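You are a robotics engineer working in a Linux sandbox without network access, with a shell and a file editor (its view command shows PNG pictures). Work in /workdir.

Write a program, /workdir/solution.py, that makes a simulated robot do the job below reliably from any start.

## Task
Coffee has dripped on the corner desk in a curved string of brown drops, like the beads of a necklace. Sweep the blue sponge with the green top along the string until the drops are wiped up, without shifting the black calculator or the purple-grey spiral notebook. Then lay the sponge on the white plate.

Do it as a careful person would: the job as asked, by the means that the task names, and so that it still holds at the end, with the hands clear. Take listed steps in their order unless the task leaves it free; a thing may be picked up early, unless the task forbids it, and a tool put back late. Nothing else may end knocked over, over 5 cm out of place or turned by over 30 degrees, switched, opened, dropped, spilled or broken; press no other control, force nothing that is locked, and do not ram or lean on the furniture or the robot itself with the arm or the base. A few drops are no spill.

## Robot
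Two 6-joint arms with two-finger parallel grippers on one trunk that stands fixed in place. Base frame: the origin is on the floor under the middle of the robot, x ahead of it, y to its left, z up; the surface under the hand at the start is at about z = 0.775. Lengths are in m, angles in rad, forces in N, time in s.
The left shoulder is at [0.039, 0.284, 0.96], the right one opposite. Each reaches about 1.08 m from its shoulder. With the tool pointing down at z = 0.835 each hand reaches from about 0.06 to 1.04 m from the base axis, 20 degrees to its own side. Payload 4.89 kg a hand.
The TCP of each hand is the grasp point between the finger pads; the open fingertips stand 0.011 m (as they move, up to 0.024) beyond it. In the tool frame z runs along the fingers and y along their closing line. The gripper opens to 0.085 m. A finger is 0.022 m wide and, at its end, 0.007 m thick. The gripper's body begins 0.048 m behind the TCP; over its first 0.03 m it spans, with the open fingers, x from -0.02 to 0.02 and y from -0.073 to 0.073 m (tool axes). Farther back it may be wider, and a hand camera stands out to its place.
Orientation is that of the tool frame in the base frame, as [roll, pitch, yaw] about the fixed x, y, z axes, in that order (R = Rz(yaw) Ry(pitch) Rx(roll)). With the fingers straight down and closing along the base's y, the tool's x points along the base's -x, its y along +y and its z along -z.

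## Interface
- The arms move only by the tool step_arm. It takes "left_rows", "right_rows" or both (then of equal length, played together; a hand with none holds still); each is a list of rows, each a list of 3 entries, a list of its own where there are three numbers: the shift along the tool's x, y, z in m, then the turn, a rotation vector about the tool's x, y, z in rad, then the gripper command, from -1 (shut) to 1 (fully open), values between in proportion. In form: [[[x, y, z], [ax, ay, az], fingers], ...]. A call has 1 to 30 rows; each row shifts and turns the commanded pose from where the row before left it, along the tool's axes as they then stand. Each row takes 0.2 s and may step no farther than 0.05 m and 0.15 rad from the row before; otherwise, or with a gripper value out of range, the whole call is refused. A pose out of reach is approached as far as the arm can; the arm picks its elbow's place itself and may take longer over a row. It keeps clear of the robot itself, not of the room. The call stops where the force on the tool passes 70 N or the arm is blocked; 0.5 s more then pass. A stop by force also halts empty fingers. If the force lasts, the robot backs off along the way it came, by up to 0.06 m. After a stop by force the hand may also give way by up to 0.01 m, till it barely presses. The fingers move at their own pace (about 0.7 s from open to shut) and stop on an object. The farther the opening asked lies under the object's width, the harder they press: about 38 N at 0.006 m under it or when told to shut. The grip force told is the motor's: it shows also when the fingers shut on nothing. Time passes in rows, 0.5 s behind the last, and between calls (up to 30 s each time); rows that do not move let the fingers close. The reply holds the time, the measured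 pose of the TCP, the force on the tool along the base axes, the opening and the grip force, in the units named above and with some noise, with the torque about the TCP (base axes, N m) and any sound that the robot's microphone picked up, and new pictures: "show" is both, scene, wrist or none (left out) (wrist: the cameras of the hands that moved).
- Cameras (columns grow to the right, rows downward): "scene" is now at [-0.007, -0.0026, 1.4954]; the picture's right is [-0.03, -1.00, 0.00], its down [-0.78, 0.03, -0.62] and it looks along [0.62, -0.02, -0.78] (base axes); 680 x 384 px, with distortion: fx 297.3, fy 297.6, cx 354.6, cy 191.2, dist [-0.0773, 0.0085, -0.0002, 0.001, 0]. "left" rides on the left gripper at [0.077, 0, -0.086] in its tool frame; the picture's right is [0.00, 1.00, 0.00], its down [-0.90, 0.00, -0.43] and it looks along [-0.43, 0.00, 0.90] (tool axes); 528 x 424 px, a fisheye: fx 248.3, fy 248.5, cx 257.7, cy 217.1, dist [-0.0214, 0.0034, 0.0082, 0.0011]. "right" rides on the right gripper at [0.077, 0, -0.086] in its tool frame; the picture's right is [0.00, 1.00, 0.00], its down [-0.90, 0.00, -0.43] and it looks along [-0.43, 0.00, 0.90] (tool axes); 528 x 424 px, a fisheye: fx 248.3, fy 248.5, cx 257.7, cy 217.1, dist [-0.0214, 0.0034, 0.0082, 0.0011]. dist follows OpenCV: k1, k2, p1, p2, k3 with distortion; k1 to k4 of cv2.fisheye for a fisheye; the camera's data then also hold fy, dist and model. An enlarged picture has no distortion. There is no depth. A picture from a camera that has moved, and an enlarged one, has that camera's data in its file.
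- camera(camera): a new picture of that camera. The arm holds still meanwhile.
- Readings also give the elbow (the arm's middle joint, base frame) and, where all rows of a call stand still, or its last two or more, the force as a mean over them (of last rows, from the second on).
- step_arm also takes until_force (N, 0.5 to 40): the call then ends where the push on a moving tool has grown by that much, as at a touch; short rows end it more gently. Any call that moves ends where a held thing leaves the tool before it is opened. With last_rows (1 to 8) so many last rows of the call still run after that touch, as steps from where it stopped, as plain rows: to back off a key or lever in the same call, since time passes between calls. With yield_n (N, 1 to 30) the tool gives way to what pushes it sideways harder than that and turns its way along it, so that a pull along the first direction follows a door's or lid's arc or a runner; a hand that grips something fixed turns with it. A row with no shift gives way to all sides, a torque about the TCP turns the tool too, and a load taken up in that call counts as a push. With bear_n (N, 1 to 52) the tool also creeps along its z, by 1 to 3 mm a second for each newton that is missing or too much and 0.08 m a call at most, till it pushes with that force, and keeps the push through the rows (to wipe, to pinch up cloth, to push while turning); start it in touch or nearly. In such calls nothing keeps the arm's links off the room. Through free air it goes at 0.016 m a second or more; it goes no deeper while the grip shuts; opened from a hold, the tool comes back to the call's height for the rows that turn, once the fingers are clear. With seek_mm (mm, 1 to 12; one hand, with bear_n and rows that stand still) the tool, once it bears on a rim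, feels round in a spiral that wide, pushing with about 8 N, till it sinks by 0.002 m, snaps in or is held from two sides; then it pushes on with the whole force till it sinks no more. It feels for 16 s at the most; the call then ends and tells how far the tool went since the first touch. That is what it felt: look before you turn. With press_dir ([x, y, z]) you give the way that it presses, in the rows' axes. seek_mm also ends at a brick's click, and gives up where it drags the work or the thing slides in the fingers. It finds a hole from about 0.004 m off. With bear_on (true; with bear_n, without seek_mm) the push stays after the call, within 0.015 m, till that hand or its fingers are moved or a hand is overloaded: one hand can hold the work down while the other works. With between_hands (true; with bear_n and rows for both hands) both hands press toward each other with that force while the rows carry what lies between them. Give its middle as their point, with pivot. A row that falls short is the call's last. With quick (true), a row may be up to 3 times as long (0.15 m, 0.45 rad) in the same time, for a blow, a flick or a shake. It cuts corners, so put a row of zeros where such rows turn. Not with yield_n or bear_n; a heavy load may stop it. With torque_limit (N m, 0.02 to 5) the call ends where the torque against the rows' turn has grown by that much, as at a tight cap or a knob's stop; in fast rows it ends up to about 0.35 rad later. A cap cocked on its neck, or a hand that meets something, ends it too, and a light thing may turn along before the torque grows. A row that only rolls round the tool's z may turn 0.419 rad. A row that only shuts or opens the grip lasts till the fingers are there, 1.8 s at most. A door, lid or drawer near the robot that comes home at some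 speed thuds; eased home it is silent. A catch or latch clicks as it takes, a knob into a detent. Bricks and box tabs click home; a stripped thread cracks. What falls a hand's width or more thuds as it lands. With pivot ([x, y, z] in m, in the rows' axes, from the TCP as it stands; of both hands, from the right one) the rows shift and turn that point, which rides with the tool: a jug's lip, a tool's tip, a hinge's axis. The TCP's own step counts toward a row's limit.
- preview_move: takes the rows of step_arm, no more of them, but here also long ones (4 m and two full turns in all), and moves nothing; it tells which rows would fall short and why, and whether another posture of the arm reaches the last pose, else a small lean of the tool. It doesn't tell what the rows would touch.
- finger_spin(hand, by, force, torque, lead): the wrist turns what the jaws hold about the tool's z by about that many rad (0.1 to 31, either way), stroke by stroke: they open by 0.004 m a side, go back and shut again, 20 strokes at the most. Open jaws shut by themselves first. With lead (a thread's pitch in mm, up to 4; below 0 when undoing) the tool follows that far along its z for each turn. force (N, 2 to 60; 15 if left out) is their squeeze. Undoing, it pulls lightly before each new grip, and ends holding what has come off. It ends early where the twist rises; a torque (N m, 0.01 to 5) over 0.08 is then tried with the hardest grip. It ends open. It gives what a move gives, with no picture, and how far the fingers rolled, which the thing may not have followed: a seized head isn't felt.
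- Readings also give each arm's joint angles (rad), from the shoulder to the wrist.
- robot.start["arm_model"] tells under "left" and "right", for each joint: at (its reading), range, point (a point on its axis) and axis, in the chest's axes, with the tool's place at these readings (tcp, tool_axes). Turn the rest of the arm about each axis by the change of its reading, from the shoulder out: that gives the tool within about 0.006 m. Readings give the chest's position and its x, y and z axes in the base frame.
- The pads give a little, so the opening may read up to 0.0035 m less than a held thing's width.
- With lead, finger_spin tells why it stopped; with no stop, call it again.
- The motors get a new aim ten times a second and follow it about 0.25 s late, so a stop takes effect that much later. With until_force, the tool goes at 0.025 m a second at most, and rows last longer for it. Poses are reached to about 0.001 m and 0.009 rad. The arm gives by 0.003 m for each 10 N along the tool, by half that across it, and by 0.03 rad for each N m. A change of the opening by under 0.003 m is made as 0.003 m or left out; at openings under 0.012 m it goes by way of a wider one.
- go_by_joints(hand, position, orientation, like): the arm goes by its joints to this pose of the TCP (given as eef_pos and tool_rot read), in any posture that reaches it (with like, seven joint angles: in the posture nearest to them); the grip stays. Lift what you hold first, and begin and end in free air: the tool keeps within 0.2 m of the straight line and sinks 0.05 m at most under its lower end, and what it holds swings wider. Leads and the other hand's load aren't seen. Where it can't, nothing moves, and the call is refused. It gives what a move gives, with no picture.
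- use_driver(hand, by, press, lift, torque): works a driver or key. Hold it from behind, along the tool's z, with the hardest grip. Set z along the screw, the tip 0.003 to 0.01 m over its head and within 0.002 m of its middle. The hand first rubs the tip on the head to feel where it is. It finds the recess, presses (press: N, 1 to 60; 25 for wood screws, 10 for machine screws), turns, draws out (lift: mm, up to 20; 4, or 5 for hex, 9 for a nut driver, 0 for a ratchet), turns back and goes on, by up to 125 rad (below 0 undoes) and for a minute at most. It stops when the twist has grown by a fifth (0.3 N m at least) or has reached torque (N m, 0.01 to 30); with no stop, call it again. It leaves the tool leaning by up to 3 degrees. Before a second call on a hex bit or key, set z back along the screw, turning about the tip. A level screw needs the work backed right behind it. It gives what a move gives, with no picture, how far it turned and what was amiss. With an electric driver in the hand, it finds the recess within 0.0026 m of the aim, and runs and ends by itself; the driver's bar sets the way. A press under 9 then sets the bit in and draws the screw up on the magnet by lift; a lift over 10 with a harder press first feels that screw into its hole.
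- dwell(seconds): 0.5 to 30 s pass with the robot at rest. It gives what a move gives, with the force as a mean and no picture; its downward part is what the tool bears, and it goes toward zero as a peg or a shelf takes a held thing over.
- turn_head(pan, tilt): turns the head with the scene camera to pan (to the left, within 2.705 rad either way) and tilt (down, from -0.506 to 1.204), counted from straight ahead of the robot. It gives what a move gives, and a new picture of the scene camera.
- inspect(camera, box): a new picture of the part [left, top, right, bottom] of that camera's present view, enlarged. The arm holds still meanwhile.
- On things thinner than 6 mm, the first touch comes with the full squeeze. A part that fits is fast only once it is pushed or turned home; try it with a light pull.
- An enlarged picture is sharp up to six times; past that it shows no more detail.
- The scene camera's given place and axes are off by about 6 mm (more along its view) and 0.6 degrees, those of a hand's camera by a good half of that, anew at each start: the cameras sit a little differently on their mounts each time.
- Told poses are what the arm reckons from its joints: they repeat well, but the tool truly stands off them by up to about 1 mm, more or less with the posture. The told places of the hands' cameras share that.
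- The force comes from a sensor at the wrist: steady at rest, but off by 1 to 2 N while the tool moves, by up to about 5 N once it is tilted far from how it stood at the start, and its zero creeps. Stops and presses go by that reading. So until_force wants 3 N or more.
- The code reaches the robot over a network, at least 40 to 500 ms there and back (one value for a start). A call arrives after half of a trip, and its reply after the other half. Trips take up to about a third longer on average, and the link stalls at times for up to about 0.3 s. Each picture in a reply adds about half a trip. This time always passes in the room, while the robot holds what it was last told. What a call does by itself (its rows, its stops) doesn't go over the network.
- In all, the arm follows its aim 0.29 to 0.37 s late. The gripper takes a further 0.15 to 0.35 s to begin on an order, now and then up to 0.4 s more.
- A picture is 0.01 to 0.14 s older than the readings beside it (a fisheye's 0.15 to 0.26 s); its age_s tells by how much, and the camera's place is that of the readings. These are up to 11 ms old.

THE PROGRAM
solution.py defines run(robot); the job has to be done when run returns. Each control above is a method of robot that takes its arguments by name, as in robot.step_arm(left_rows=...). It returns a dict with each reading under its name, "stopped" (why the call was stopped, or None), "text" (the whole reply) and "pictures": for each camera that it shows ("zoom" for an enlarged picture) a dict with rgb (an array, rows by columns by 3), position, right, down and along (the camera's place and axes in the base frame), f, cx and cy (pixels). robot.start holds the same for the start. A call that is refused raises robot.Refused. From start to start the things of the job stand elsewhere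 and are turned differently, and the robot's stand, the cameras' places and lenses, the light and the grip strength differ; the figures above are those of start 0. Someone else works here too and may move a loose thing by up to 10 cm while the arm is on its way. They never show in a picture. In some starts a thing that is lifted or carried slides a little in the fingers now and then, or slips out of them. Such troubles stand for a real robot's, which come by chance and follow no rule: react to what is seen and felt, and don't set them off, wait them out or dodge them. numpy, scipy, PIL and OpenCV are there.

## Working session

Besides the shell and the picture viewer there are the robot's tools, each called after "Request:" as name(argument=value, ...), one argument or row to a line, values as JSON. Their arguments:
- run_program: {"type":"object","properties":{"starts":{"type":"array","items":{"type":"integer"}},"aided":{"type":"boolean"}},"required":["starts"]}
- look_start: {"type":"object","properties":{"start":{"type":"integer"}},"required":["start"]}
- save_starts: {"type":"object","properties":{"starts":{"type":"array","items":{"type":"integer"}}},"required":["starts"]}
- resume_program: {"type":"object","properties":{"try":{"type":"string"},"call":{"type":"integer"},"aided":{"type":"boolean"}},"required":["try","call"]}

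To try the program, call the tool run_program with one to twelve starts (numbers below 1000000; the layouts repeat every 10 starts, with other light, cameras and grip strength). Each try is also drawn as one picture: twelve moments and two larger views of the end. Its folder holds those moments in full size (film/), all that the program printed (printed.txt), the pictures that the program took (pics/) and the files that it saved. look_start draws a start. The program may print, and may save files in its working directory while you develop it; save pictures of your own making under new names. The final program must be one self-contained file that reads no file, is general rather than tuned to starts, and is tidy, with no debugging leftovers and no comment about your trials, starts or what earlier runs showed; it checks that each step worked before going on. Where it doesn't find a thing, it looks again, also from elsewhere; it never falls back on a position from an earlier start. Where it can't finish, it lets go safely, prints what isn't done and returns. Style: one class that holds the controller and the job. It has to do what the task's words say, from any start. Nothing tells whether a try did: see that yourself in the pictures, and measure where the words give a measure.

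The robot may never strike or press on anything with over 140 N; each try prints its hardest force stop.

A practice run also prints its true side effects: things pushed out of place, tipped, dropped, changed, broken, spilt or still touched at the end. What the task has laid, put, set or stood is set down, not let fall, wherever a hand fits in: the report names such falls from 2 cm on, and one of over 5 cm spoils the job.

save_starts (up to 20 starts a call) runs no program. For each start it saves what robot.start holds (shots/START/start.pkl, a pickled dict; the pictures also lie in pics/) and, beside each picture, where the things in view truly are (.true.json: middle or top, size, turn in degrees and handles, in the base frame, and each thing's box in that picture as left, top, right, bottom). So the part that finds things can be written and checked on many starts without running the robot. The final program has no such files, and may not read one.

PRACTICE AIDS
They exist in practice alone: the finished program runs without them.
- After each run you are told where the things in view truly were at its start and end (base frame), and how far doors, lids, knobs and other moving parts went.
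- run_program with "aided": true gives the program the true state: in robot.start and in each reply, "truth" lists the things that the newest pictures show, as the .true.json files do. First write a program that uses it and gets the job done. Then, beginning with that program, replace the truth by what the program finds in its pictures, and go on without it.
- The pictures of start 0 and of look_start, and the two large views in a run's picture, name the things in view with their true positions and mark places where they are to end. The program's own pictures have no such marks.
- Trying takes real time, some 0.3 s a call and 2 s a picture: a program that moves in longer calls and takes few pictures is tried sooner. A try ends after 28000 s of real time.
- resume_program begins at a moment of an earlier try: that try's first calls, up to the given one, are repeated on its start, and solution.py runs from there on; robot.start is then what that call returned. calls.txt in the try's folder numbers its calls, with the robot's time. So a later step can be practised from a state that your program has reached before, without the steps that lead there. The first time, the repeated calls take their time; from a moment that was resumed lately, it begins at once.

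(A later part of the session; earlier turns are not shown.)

View /tmp/m_scene0.png

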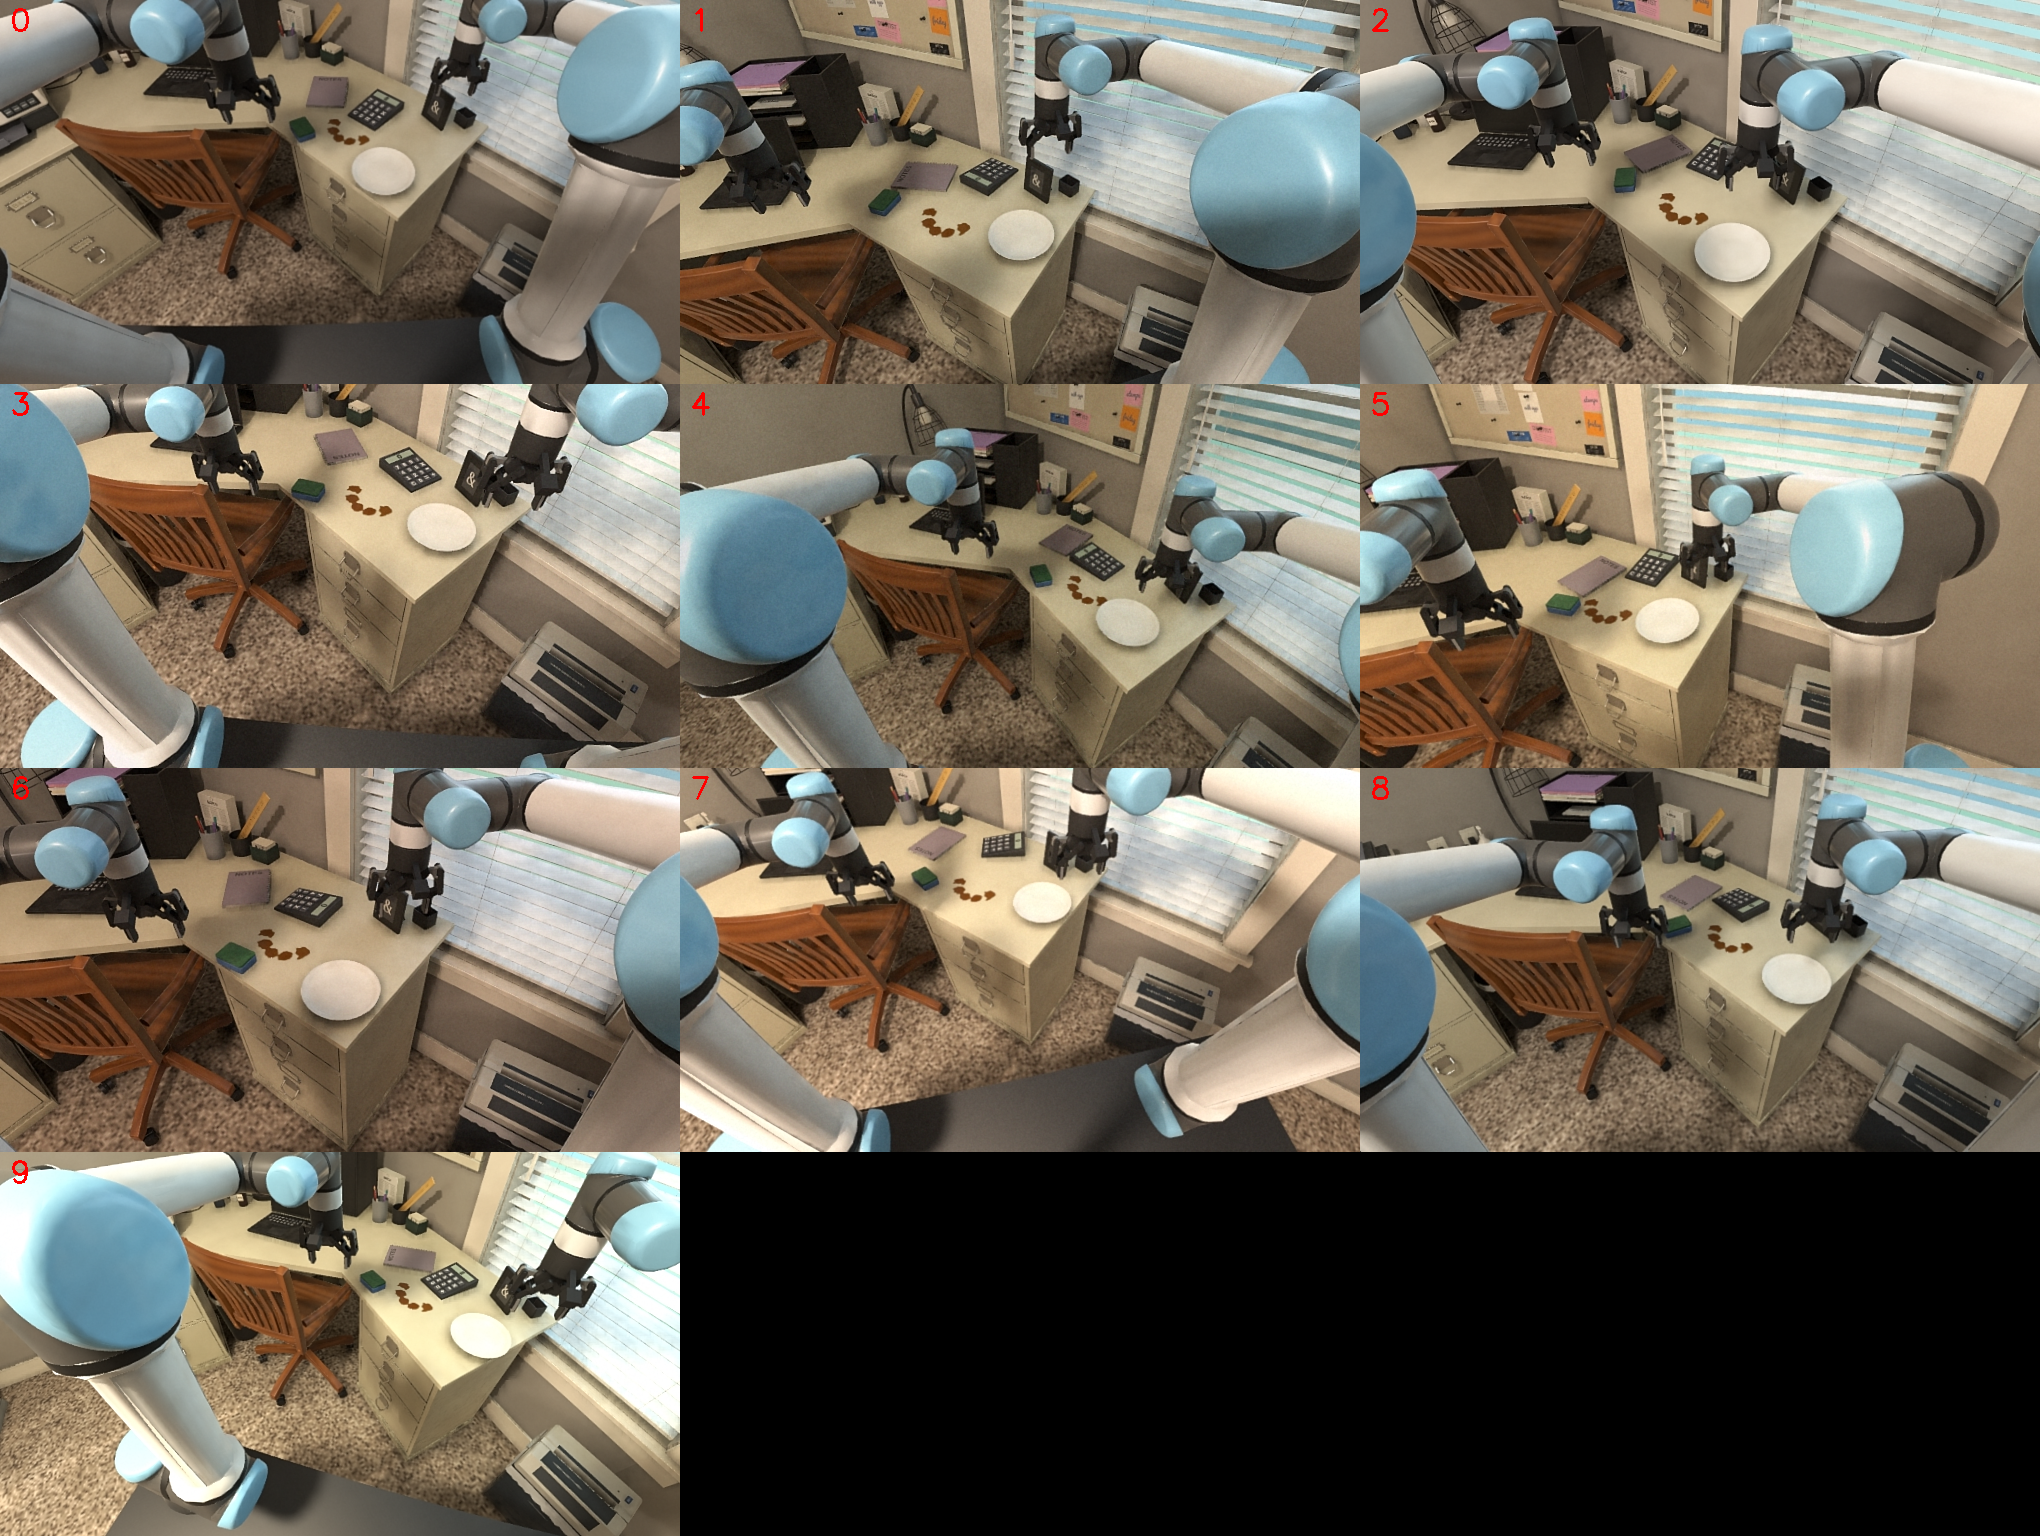

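```bash
mkdir -p /workdir/dev; cd /workdir/dev; cat > lib.py <<'E'
import pickle,json,cv2,numpy as np
def project(pic,P):
    d=np.asarray(P,float)-np.asarray(pic['position'])
    x=d@np.asarray(pic['right']);y=d@np.asarray(pic['down']);z=d@np.asarray(pic['along'])
    k=pic.get('dist')
    if k is None:
        a,b=x/z,y/z
    elif pic['model']=='fisheye':
        r=np.hypot(x,y)+1e-12;t=np.arctan2(r,z);t2=t*t
        s=t*(1+t2*(k[0]+t2*(k[1]+t2*(k[2]+t2*k[3]))))/r
        a,b=x*s,y*s
    else:
        a,b=x/z,y/z;r2=a*a+b*b;s=1+r2*(k[0]+r2*(k[1]+r2*k[4]))
        a,b=a*s+2*k[2]*a*b+k[3]*(r2+2*a*a),b*s+k[2]*(r2+2*b*b)+2*k[3]*a*b
    return np.stack([pic['cx']+pic['f']*a,pic['cy']+pic.get('fy',pic['f'])*b],-1)
def top(pic,z=0.775,x=(0.45,1.3),y=(-0.45,0.45),res=0.0015):
    xs=np.arange(x[1],x[0],-res);ys=np.arange(y[1],y[0],-res)
    X,Y=np.meshgrid(xs,ys,indexing='ij')
    uv=project(pic,np.stack([X,Y,np.full_like(X,z)],-1)).astype(np.float32)
    return cv2.remap(pic['rgb'],uv[...,0],uv[...,1],cv2.INTER_CUBIC)
def start(s): return pickle.load(open(f'/workdir/shots/{s}/start.pkl','rb'))
def truth(s):
    seen={}
    for c in ['scene','left','right']:
        for t in json.load(open(f'/workdir/shots/{s}/pics/000_{c}.true.json'))['things']: seen[t['name']]=t
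    return seen
def loadpic(path):
    p=json.load(open(path[:-4]+'.json'))
    p={k:(np.array(v) if isinstance(v,list) else v) for k,v in p.items()}
    p['rgb']=cv2.imread(path)[:,:,::-1].copy()
    return p
E
cat > t1.py <<'E'
from lib import *
ims=[]
for s in list(range(10))+[10,14]:
    d=start(s);im=top(d['pictures']['scene'])[:,:,::-1].copy()
    px=lambda x,y:(int((0.45-y)/0.0015),int((1.3-x)/0.0015))
    T=truth(s)
    for c,col in (((0.06,0.42),(0,0,255)),((0.06,-0.42),(255,0,0))):
        cv2.circle(im,px(*c),int(0.918/0.0015),col,1)
    cv2.circle(im,px(*T['side plate']['centre'][:2]),int(0.1/0.0015),(0,255,0),1)
    cv2.polylines(im,[np.array([px(*c[:2]) for c in T['sponge']['corners']])],True,(0,255,255),1)
    for n in('calculator','spiral notebook'):
        t=T[n];a=np.radians(t['yaw']);u=np.array([np.cos(a),np.sin(a)]);v=np.array([-u[1],u[0]])
        cv2.polylines(im,[np.array([px(*(np.array(t['centre'][:2])+i*u*t['size'][0]/2+j*v*t['size'][1]/2)) for i,j in((1,1),(1,-1),(-1,-1),(-1,1))])],True,(255,0,255),1)
    cv2.putText(im,str(s),(10,30),0,1,(0,0,255),2)
    ims.append(im)
cv2.imwrite('/tmp/a.png',np.vstack([np.hstack(ims[i*4:i*4+4]) for i in range(3)]))
E
python3 t1.py
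```

```text
(no output)
```

View /tmp/a.png

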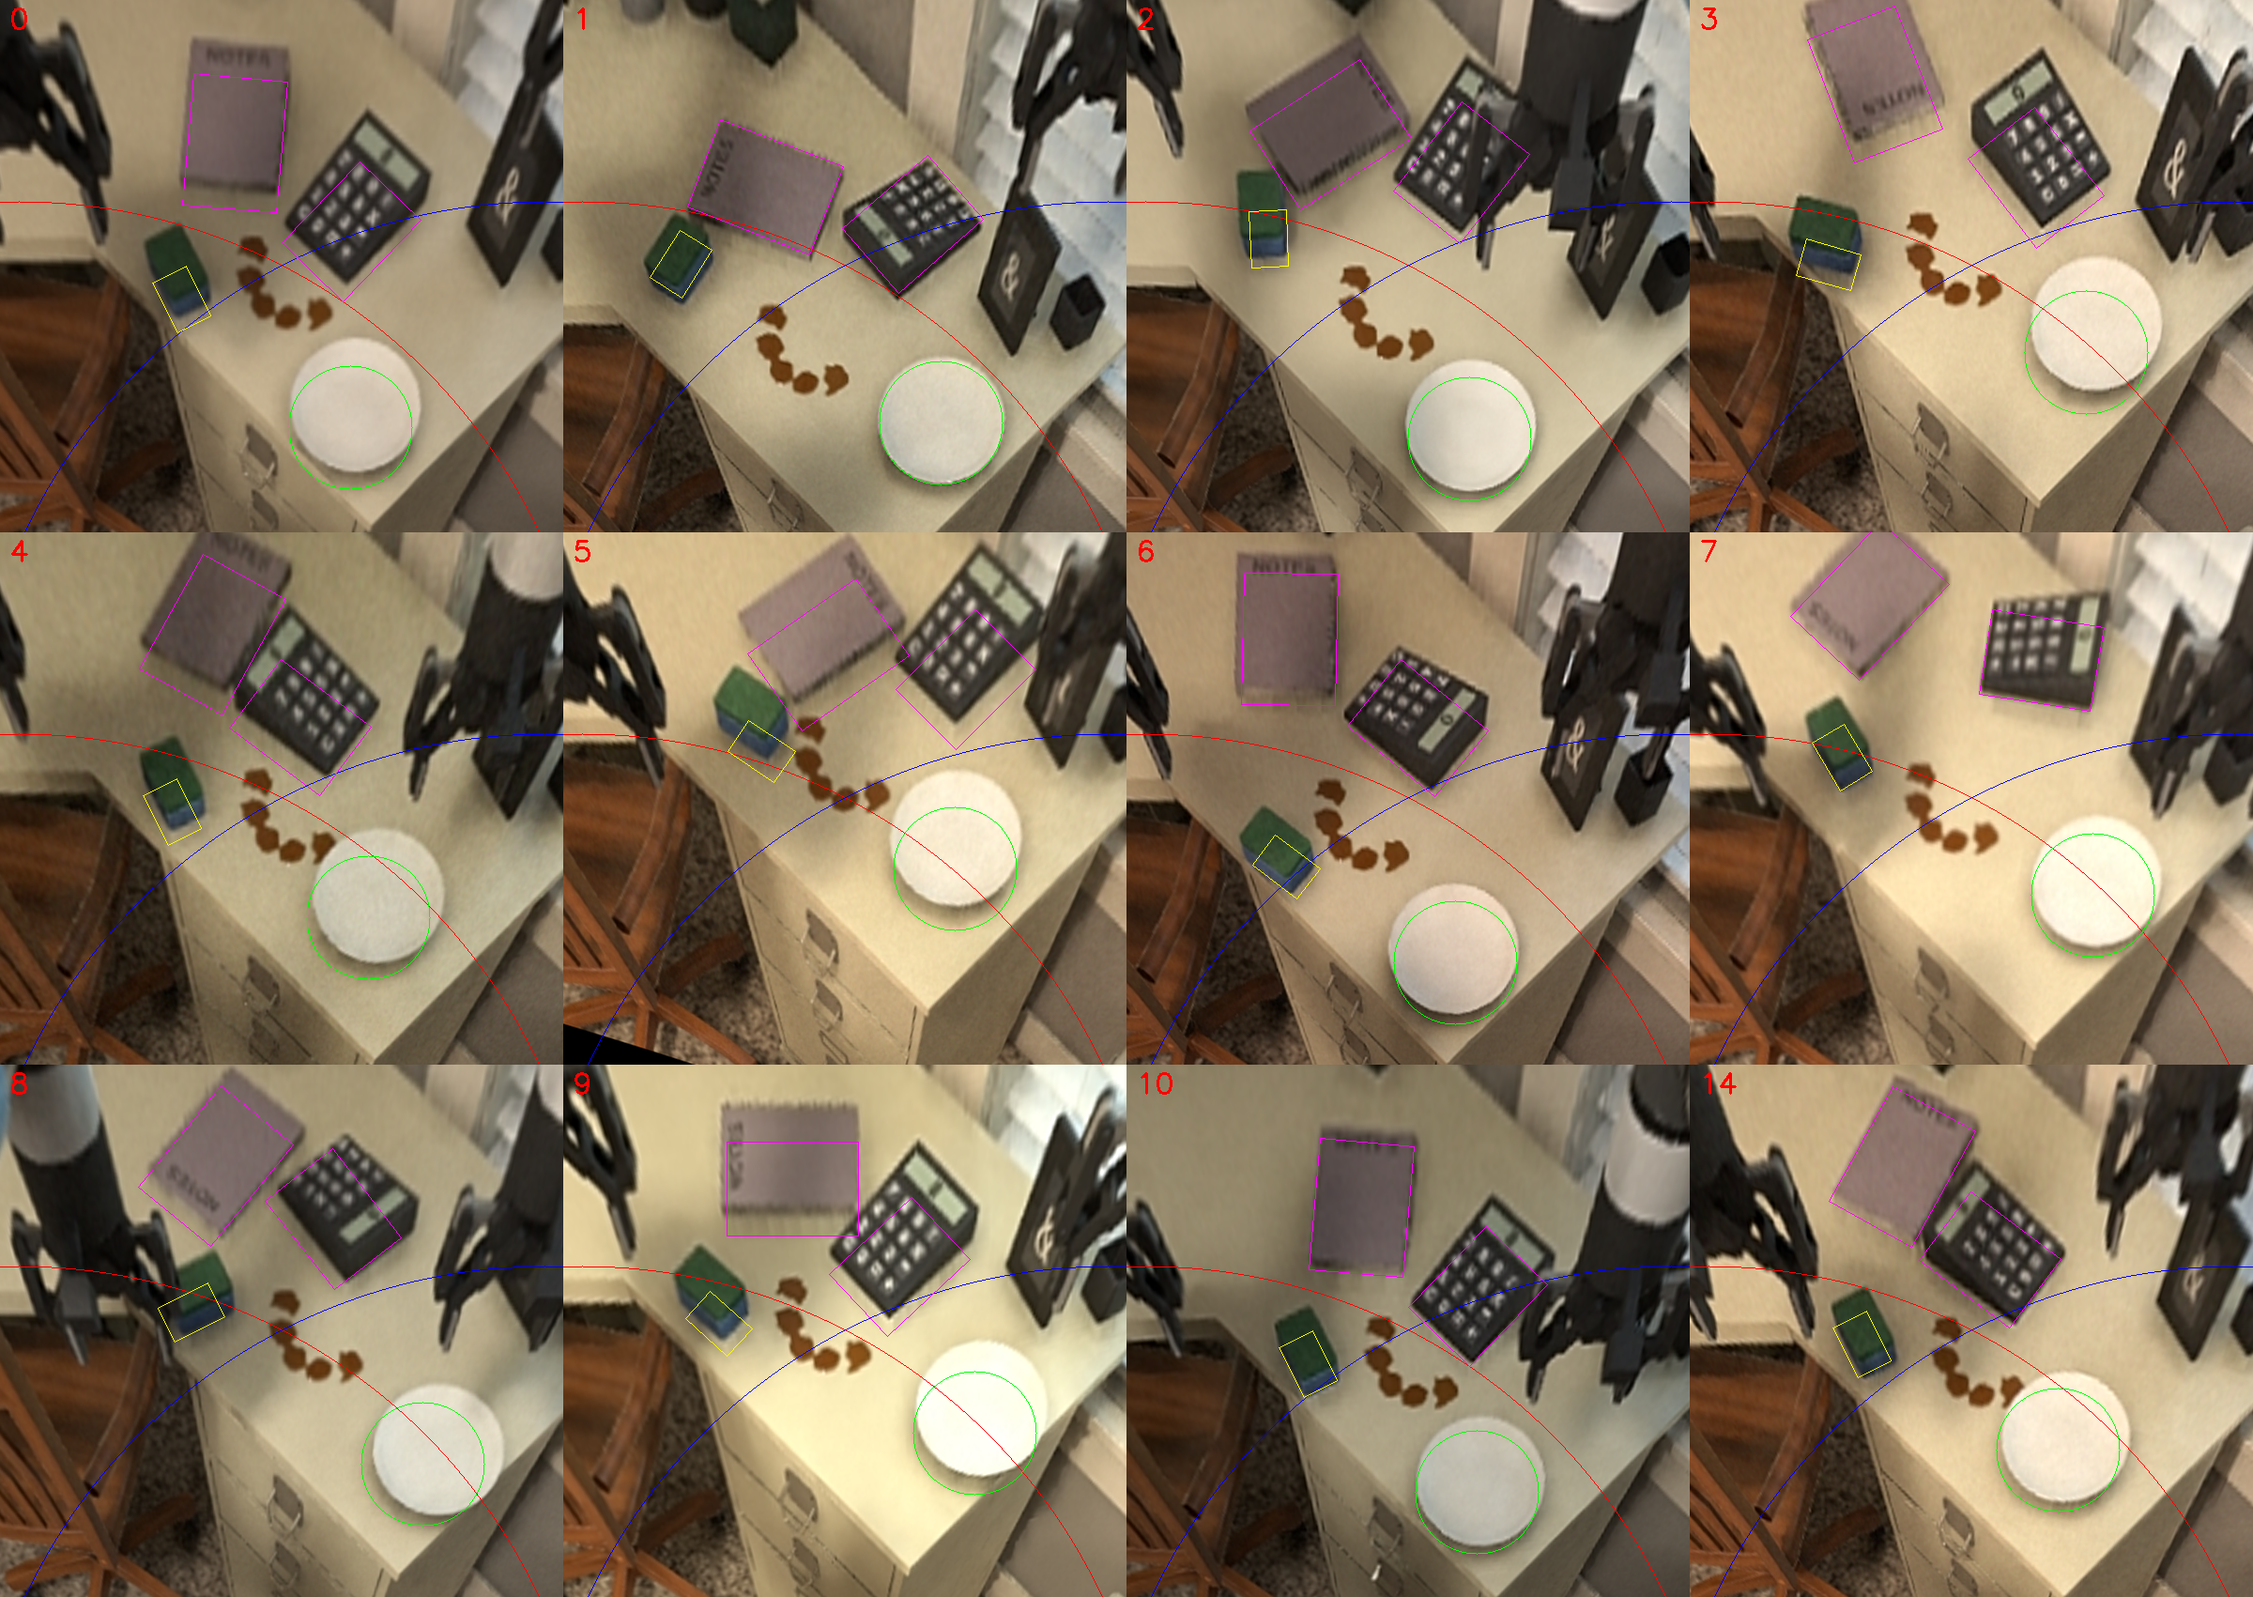

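```bash
cd /workdir; cat > dev/base.py <<'E'
import numpy as np, cv2, pickle
from scipy.spatial.transform import Rotation as Rot
DOWN=np.diag([-1.,1.,-1.])
def frame(yaw,lean):
    return Rot.from_euler('z',yaw).as_matrix()@Rot.from_euler('y',-lean).as_matrix()@DOWN
class B:
    def __init__(s,robot):
        s.r=robot;s.now=robot.start;s.grip={'left':1.,'right':1.}
    def pose(s,h): return np.array(s.now[h+'_eef_pos']),Rot.from_euler('xyz',s.now[h+'_tool_rot']).as_matrix()
    def rows(s,h,way,step=0.04,turn=0.12):
        p,R=s.pose(h);rows=[]
        for q,Q in way:
            q=np.array(q,float);w=Rot.from_matrix(R.T@Q).as_rotvec()
            n=max(1,int(np.ceil(max(np.linalg.norm(q-p)/step,np.linalg.norm(w)/turn))))
            d=(q-p)/n
            for i in range(n):
                rows.append([(R.T@d).tolist(),(w/n).tolist(),s.grip[h]]);R=R@Rot.from_rotvec(w/n).as_matrix()
            p=q
        return rows
    def go(s,h,way,step=0.04,**kw):
        rows=s.rows(h,way,step)
        for i in range(0,len(rows),30):
            s.now=s.r.step_arm(**{h+'_rows':rows[i:i+30]},**kw)
            if s.now['stopped']: break
        s.log(h)
        return s.now
    def log(s,h):
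        n=s.now;print(n['clock'],h,n[h+'_eef_pos'],n[h+'_tool_rot'],'F',n[h+'_ft_force'],'T',n[h+'_wrist_torque'],'w',n[h+'_grip_width'],n[h+'_grasp_force'],'q',n[h+'_joint angles'],n['stopped'])
E
cat dev/base.py > solution.py; cat >> solution.py <<'E'
def run(robot):
    b=B(robot)
    b.go('right',[((0.40,-0.42,1.10),frame(0,0))])
    r=robot.turn_head(pan=0.0,tilt=0.7)
    r=robot.inspect(camera='scene',box=[270,130,440,226]);print(r['text'])
    print({k:v for k,v in r['pictures']['zoom'].items() if k!='rgb'},r['pictures']['zoom']['rgb'].shape)
    b.go('left',[((0.84,0.05,1.04),frame(-0.2,0.25))],show='both')
    print(b.now['text'])
    r=robot.inspect(camera='left',box=[130,60,390,270])
    print({k:v for k,v in r['pictures']['zoom'].items() if k!='rgb'},r['pictures']['zoom']['rgb'].shape)
    b.go('left',[((0.88,0.0,0.92),frame(-0.3,0.25))],show='wrist')
    print(robot.preview_move(left_rows=b.rows('left',[((0.96,0.0,0.82),frame(-0.3,0.))],step=0.02))['text'])
E
```

```text
(no output)
```

Request:
run_program(
  starts=[0,4],
  aided=true,
)

```text
start 0: the program ran to its end; ended at 9 s after 7 calls; force stops 0; side effects: spare sponge3 was laid on the spill, not wiped over it; picture: runs/002_start0/film.png
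truly, at the start (base frame, m): sponge middle [0.822, 0.16, 0.791]; side plate middle [0.617, -0.11, 0.785], turned -110.0 degrees; calculator middle [0.93, -0.112, 0.793], turned -134.0 degrees; spiral notebook middle [1.071, 0.074, 0.781], turned -95.0 degrees; small frame middle [0.881, -0.342, 0.842], turned -150.0 degrees; card holder middle [0.859, -0.435, 0.8], turned -150.0 degrees; calculator times key middle [0.891, -0.136, 0.799], slid to -0.0 (shut 0.0, open 0.003); calculator divide key middle [0.912, -0.155, 0.803], slid to -0.0 (shut 0.0, open 0.003); calculator minus key middle [0.87, -0.116, 0.795], slid to -0.0 (shut 0.0, open 0.003); calculator plus key middle [0.85, -0.096, 0.791], slid to -0.0 (shut 0.0, open 0.003); blind slat eight middle [0.856, -0.612, 1.003], turned to 50.0 degrees (shut 0.0, open 68.0); blind slat nine middle [0.856, -0.612, 1.046], turned to 50.0 degrees (shut 0.0, open 68.0); calculator six key middle [0.911, -0.115, 0.799], slid to -0.0 (shut 0.0, open 0.003); blind slat seven middle [0.856, -0.612, 0.96], turned to 50.0 degrees (shut 0.0, open 68.0); calculator three key middle [0.89, -0.095, 0.795], slid to -0.0 (shut 0.0, open 0.003); blind slat ten middle [0.856, -0.612, 1.09], turned to 50.0 degrees (shut 0.0, open 68.0)
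truly, at the end (base frame, m): sponge middle [0.822, 0.16, 0.791]; side plate middle [0.617, -0.11, 0.785], turned -110.0 degrees; calculator middle [0.93, -0.112, 0.793], turned -134.0 degrees; spiral notebook middle [1.071, 0.074, 0.781], turned -95.0 degrees; calculator clear key middle [0.91, -0.033, 0.791], slid to -0.0 (shut 0.0, open 0.003); calculator zero key middle [0.89, -0.054, 0.791], slid to -0.0 (shut 0.0, open 0.003); calculator one key middle [0.93, -0.053, 0.795], slid to -0.0 (shut 0.0, open 0.003); calculator two key middle [0.91, -0.074, 0.795], slid to -0.0 (shut 0.0, open 0.003); calculator equals key middle [0.87, -0.075, 0.791], slid to -0.0 (shut 0.0, open 0.003); calculator three key middle [0.89, -0.095, 0.795], slid to -0.0 (shut 0.0, open 0.003); calculator four key middle [0.951, -0.073, 0.799], slid to -0.0 (shut 0.0, open 0.003); calculator five key middle [0.931, -0.094, 0.799], slid to -0.0 (shut 0.0, open 0.003); calculator plus key middle [0.85, -0.096, 0.791], slid to -0.0 (shut 0.0, open 0.003); calculator six key middle [0.911, -0.115, 0.799], slid to -0.0 (shut 0.0, open 0.003); calculator minus key middle [0.87, -0.116, 0.795], slid to -0.0 (shut 0.0, open 0.003); calculator seven key middle [0.972, -0.093, 0.803], slid to -0.0 (shut 0.0, open 0.003)
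truly, parts that move: calculator times key slides from 0 (shut) to 3 (open) mm: -0 at the start, -0 to -0 on the way, -0 at the end; calculator divide key slides from 0 (shut) to 3 (open) mm: -0 at the start, -0 to -0 on the way, -0 at the end; calculator minus key slides from 0 (shut) to 3 (open) mm: -0 at the start, -0 to -0 on the way, -0 at the end; calculator plus key slides from 0 (shut) to 3 (open) mm: -0 at the start, -0 to -0 on the way, -0 at the end; blind slat eight turns from 0 (shut) to 68 (open) degrees: 50 at the start, 50 to 50 on the way, 50 at the end; blind slat nine turns from 0 (shut) to 68 (open) degrees: 50 at the start, 50 to 50 on the way, 50 at the end; calculator six key slides from 0 (shut) to 3 (open) mm: -0 at the start, -0 to -0 on the way, -0 at the end; blind slat seven turns from 0 (shut) to 68 (open) degrees: 50 at the start, 50 to 50 on the way, 50 at the end
2.5 right [0.4004, -0.4198, 1.0997] [3.14, 0.004, -3.142] F [-0.3, 0.2, -0.1] T [-0.02, -0.02, 0.0] w 0.0851 0.0 q [-0.405, -0.438, 0.0, 2.018, 1.583, 1.567, -0.405] None
3.96 times; it has an f, cx and cy of its own
{'position': array([3.5000e-03, 1.0000e-04, 1.5126e+00]), 'right': array([ 9.e-04, -1.e+00,  0.e+00]), 'down': array([-6.429e-01, -6.000e-04, -7.659e-01]), 'along': array([ 7.659e-01,  7.000e-04, -6.429e-01]), 'f': 1177.7, 'cx': 338.7, 'cy': 245.1, 'age_s': 0.11} (385, 680, 3)
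6.7 left [0.8398, 0.05, 1.0397] [3.142, 0.248, 2.939] F [-0.8, -0.9, 0.3] T [0.08, -0.1, 0.03] w 0.0851 0.2 q [0.293, 0.801, 0.0, 0.784, 1.833, 1.592, 0.087] None
clock: 6.7
left_eef_pos: [0.8398, 0.05, 1.0397]
left_tool_rot: [3.142, 0.248, 2.939]
left_ft_force: [-0.8, -0.9, 0.3]
left_wrist_torque: [0.08, -0.1, 0.03]
left_grip_width: 0.0851
left_grasp_force: 0.2
left_joint angles: [0.293, 0.801, 0.0, 0.784, 1.833, 1.592, 0.087]
left_elbow: [0.35, 0.3249, 1.256]
right_eef_pos: [0.4007, -0.42, 1.1]
right_tool_rot: [-3.141, 0.0, -3.141]
right_ft_force: [-0.8, 0.0, -0.4]
right_wrist_torque: [0.02, -0.11, 0.0]
right_grip_width: 0.0851
right_grasp_force: 0.0
right_joint angles: [-0.403, -0.435, 0.0, 2.014, 1.58, 1.571, -0.403]
right_elbow: [-0.102, -0.3431, 1.3449]
left joints allow a turn about the tool's z of: [3.142, -2.967]
chest position: [0.0002, -0.0001, 0.9601]
chest axes: [[1.0, -0.0001, 0.0], [0.0001, 1.0, 0.0001], [0.0, -0.0001, 1.0]]
head pan, tilt: [0.0, 0.698]
{'position': array([0.7464, 0.0697, 1.1035]), 'right': array([ 2.014e-01,  9.795e-01, -9.000e-04]), 'down': array([ 0.7538, -0.1544,  0.6387]), 'along': array([ 0.6255, -0.1293, -0.7695]), 'f': 378.9, 'cx': 257.9, 'cy': 378.2, 'age_s': 0.223} (528, 528, 3)
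8.4 left [0.8803, 0.0003, 0.92] [3.138, 0.251, 2.848] F [0.3, -0.5, 0.1] T [0.04, 0.04, 0.02] w 0.0851 0.2 q [0.33, 1.037, 0.0, 0.653, 1.939, 1.583, 0.035] None
left hand would fall short: row 3, 4, 5, 6, 7 (row 3: joint 3 at its end (1 is at the shoulder); short by 0.004 m and 0.017 rad; no clear posture reaches the last pose from here)

start 4: the program ran to its end; ended at 10 s after 7 calls; force stops 0; side effects: spare sponge3 was laid on the spill, not wiped over it; picture: runs/002_start4/film.png
truly, at the start (base frame, m): sponge middle [0.853, 0.175, 0.791]; side plate middle [0.684, -0.138, 0.785], turned -118.0 degrees; calculator middle [0.988, -0.03, 0.793], turned -37.0 degrees; spiral notebook middle [1.137, 0.11, 0.781], turned -119.0 degrees; small frame middle [0.881, -0.342, 0.842], turned -150.0 degrees; calculator clear key middle [0.911, -0.06, 0.791], slid to -0.0 (shut 0.0, open 0.003); calculator zero key middle [0.934, -0.077, 0.791], slid to -0.0 (shut 0.0, open 0.003); calculator one key middle [0.929, -0.037, 0.795], slid to -0.0 (shut 0.0, open 0.003); card holder middle [0.859, -0.435, 0.8], turned -150.0 degrees; calculator equals key middle [0.958, -0.095, 0.791], slid to -0.0 (shut 0.0, open 0.003); calculator two key middle [0.952, -0.054, 0.795], slid to -0.0 (shut 0.0, open 0.003); calculator four key middle [0.946, -0.014, 0.799], slid to -0.0 (shut 0.0, open 0.003); calculator plus key middle [0.981, -0.112, 0.791], slid to -0.0 (shut 0.0, open 0.003); right pedestal top drawer middle [0.781, -0.077, 0.619], slid to 0.0 (shut 0.0, open 0.332); calculator three key middle [0.975, -0.072, 0.795], slid to -0.0 (shut 0.0, open 0.003); calculator five key middle [0.969, -0.031, 0.799], slid to -0.0 (shut 0.0, open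 0.003)
truly, at the end (base frame, m): sponge middle [0.853, 0.175, 0.791]; side plate middle [0.684, -0.138, 0.785], turned -118.0 degrees; calculator middle [0.988, -0.03, 0.793], turned -37.0 degrees; spiral notebook middle [1.137, 0.11, 0.781], turned -119.0 degrees; calculator four key middle [0.946, -0.014, 0.799], slid to -0.0 (shut 0.0, open 0.003); calculator one key middle [0.929, -0.037, 0.795], slid to -0.0 (shut 0.0, open 0.003); calculator seven key middle [0.963, 0.009, 0.803], slid to -0.0 (shut 0.0, open 0.003); calculator clear key middle [0.911, -0.06, 0.791], slid to -0.0 (shut 0.0, open 0.003); calculator five key middle [0.969, -0.031, 0.799], slid to -0.0 (shut 0.0, open 0.003); calculator two key middle [0.952, -0.054, 0.795], slid to -0.0 (shut 0.0, open 0.003); calculator eight key middle [0.986, -0.008, 0.803], slid to -0.0 (shut 0.0, open 0.003); calculator zero key middle [0.934, -0.077, 0.791], slid to -0.0 (shut 0.0, open 0.003); calculator six key middle [0.992, -0.049, 0.799], slid to -0.0 (shut 0.0, open 0.003); calculator three key middle [0.975, -0.072, 0.795], slid to -0.0 (shut 0.0, open 0.003); calculator nine key middle [1.009, -0.026, 0.803], slid to -0.0 (shut 0.0, open 0.003); calculator equals key middle [0.958, -0.095, 0.791], slid to -0.0 (shut 0.0, open 0.003)
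truly, parts that move: calculator clear key slides from 0 (shut) to 3 (open) mm: -0 at the start, -0 to -0 on the way, -0 at the end; calculator zero key slides from 0 (shut) to 3 (open) mm: -0 at the start, -0 to -0 on the way, -0 at the end; calculator one key slides from 0 (shut) to 3 (open) mm: -0 at the start, -0 to -0 on the way, -0 at the end; calculator equals key slides from 0 (shut) to 3 (open) mm: -0 at the start, -0 to -0 on the way, -0 at the end; calculator two key slides from 0 (shut) to 3 (open) mm: -0 at the start, -0 to -0 on the way, -0 at the end; calculator four key slides from 0 (shut) to 3 (open) mm: -0 at the start, -0 to -0 on the way, -0 at the end; calculator plus key slides from 0 (shut) to 3 (open) mm: -0 at the start, -0 to -0 on the way, -0 at the end; right pedestal top drawer slides from 0 (shut) to 332 (open) mm: 0 at the start, 0 to 0 on the way, 0 at the end
2.8 right [0.4004, -0.4203, 1.0997] [3.142, 0.002, -3.141] F [-0.2, -0.2, 0.6] T [0.02, -0.04, -0.01] w 0.0851 0.0 q [-0.407, -0.436, 0.0, 2.016, 1.581, 1.569, -0.407] None
3.96 times; it has an f, cx and cy of its own
{'position': array([3.4000e-03, 2.0000e-04, 1.5123e+00]), 'right': array([ 0.0011, -1.    ,  0.    ]), 'down': array([-6.448e-01, -7.000e-04, -7.644e-01]), 'along': array([ 0.7644,  0.0009, -0.6448]), 'f': 1175.9, 'cx': 338.7, 'cy': 245.3, 'age_s': 0.026} (385, 680, 3)
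7.4 left [0.8397, 0.0502, 1.0398] [3.138, 0.246, 2.939] F [-0.5, 0.1, 0.1] T [-0.02, -0.07, 0.01] w 0.0851 0.0 q [0.295, 0.803, 0.0, 0.78, 1.829, 1.597, 0.089] None
clock: 7.4
left_eef_pos: [0.8397, 0.0502, 1.0398]
left_tool_rot: [3.138, 0.246, 2.939]
left_ft_force: [-0.5, 0.1, 0.1]
left_wrist_torque: [-0.02, -0.07, 0.01]
left_grip_width: 0.0851
left_grasp_force: 0.0
left_joint angles: [0.295, 0.803, 0.0, 0.78, 1.829, 1.597, 0.089]
left_elbow: [0.3509, 0.3241, 1.2549]
right_eef_pos: [0.4004, -0.4204, 1.0997]
right_tool_rot: [3.142, 0.002, -3.141]
right_ft_force: [0.1, 0.2, 0.7]
right_wrist_torque: [-0.03, 0.02, 0.01]
right_grip_width: 0.0851
right_grasp_force: 0.0
right_joint angles: [-0.405, -0.436, 0.0, 2.016, 1.581, 1.571, -0.405]
right_elbow: [-0.1019, -0.343, 1.345]
left joints allow a turn about the tool's z of: [3.142, -2.967]
chest position: [0.0001, -0.0001, 0.96]
chest axes: [[1.0, -0.0001, -0.0001], [0.0001, 1.0, 0.0001], [0.0001, -0.0001, 1.0]]
head pan, tilt: [0.002, 0.7]
{'position': array([0.7465, 0.0691, 1.1041]), 'right': array([0.2004, 0.9797, 0.0022]), 'down': array([ 0.7533, -0.1555,  0.639 ]), 'along': array([ 0.6264, -0.1264, -0.7692]), 'f': 378.9, 'cx': 257.9, 'cy': 378.2, 'age_s': 0.204} (528, 528, 3)
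9.8 left [0.8812, -0.0006, 0.921] [3.141, 0.252, 2.845] F [-0.3, 0.5, 0.7] T [-0.07, -0.02, 0.02] w 0.0851 0.0 q [0.33, 1.04, 0.0, 0.646, 1.936, 1.578, 0.031] None
left hand would fall short: row 4, 5, 6, 7 (row 4: joint 3 at its end (1 is at the shoulder); short by 0.019 m and 0.035 rad; no clear posture reaches the last pose from here)
```

```bash
cd /workdir; ls runs/002_start4 runs/002_start4/pics; cat runs/002_start4/calls.txt | cut -c1-200
```

```text
runs/002_start4:
calls.txt
film
film.png
pics
printed.txt
solution.py

runs/002_start4/pics:
000_left.json
000_left.png
000_right.json
000_right.png
000_scene.json
000_scene.png
002_scene.json
002_scene.png
003_zoom.json
003_zoom.png
004_left.json
004_left.png
004_scene.json
004_scene.png
005_zoom.json
005_zoom.png
006_left.json
006_left.png
1 2.8 s step_arm
2 4.2 s turn_head
3 4.6 s inspect
4 7.4 s step_arm
5 8.0 s inspect
6 9.8 s step_arm
7 10.2 s preview_move
```

View /workdir/runs/002_start4/film.png

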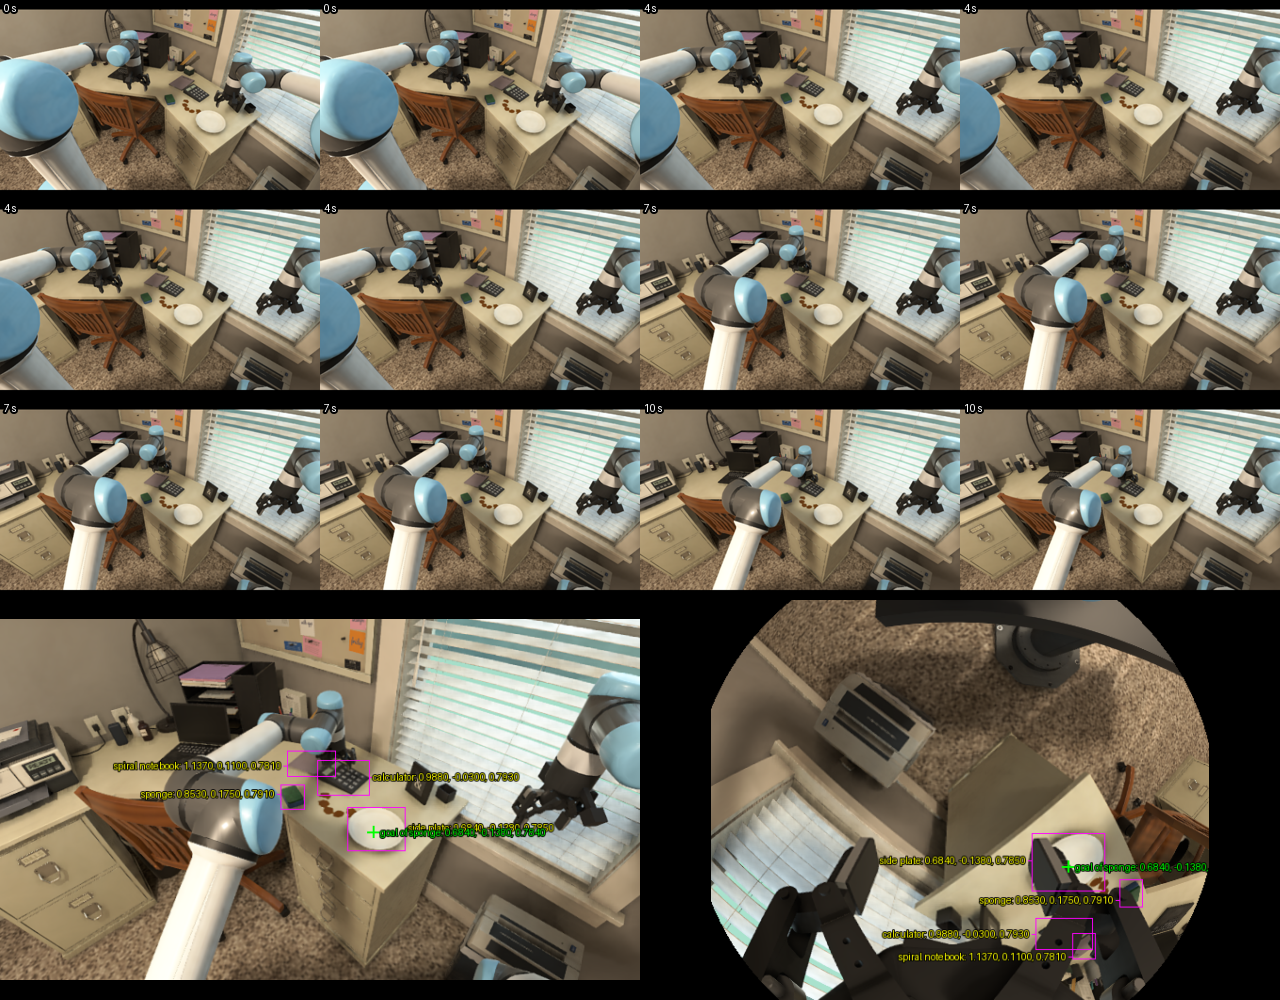

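```bash
cd /workdir; python3 -c "
import cv2,numpy as np
rows=[]
for s in (0,4):
    ims=[cv2.imread(f'runs/002_start{s}/pics/{n}.png') for n in ('004_left','005_zoom','006_left','003_zoom')]
    rows.append(np.hstack([cv2.copyMakeBorder(i,0,528-i.shape[0],0,0,0) for i in ims]))
cv2.imwrite('/tmp/a.png',np.vstack(rows))"
```

```text
(no output)
```

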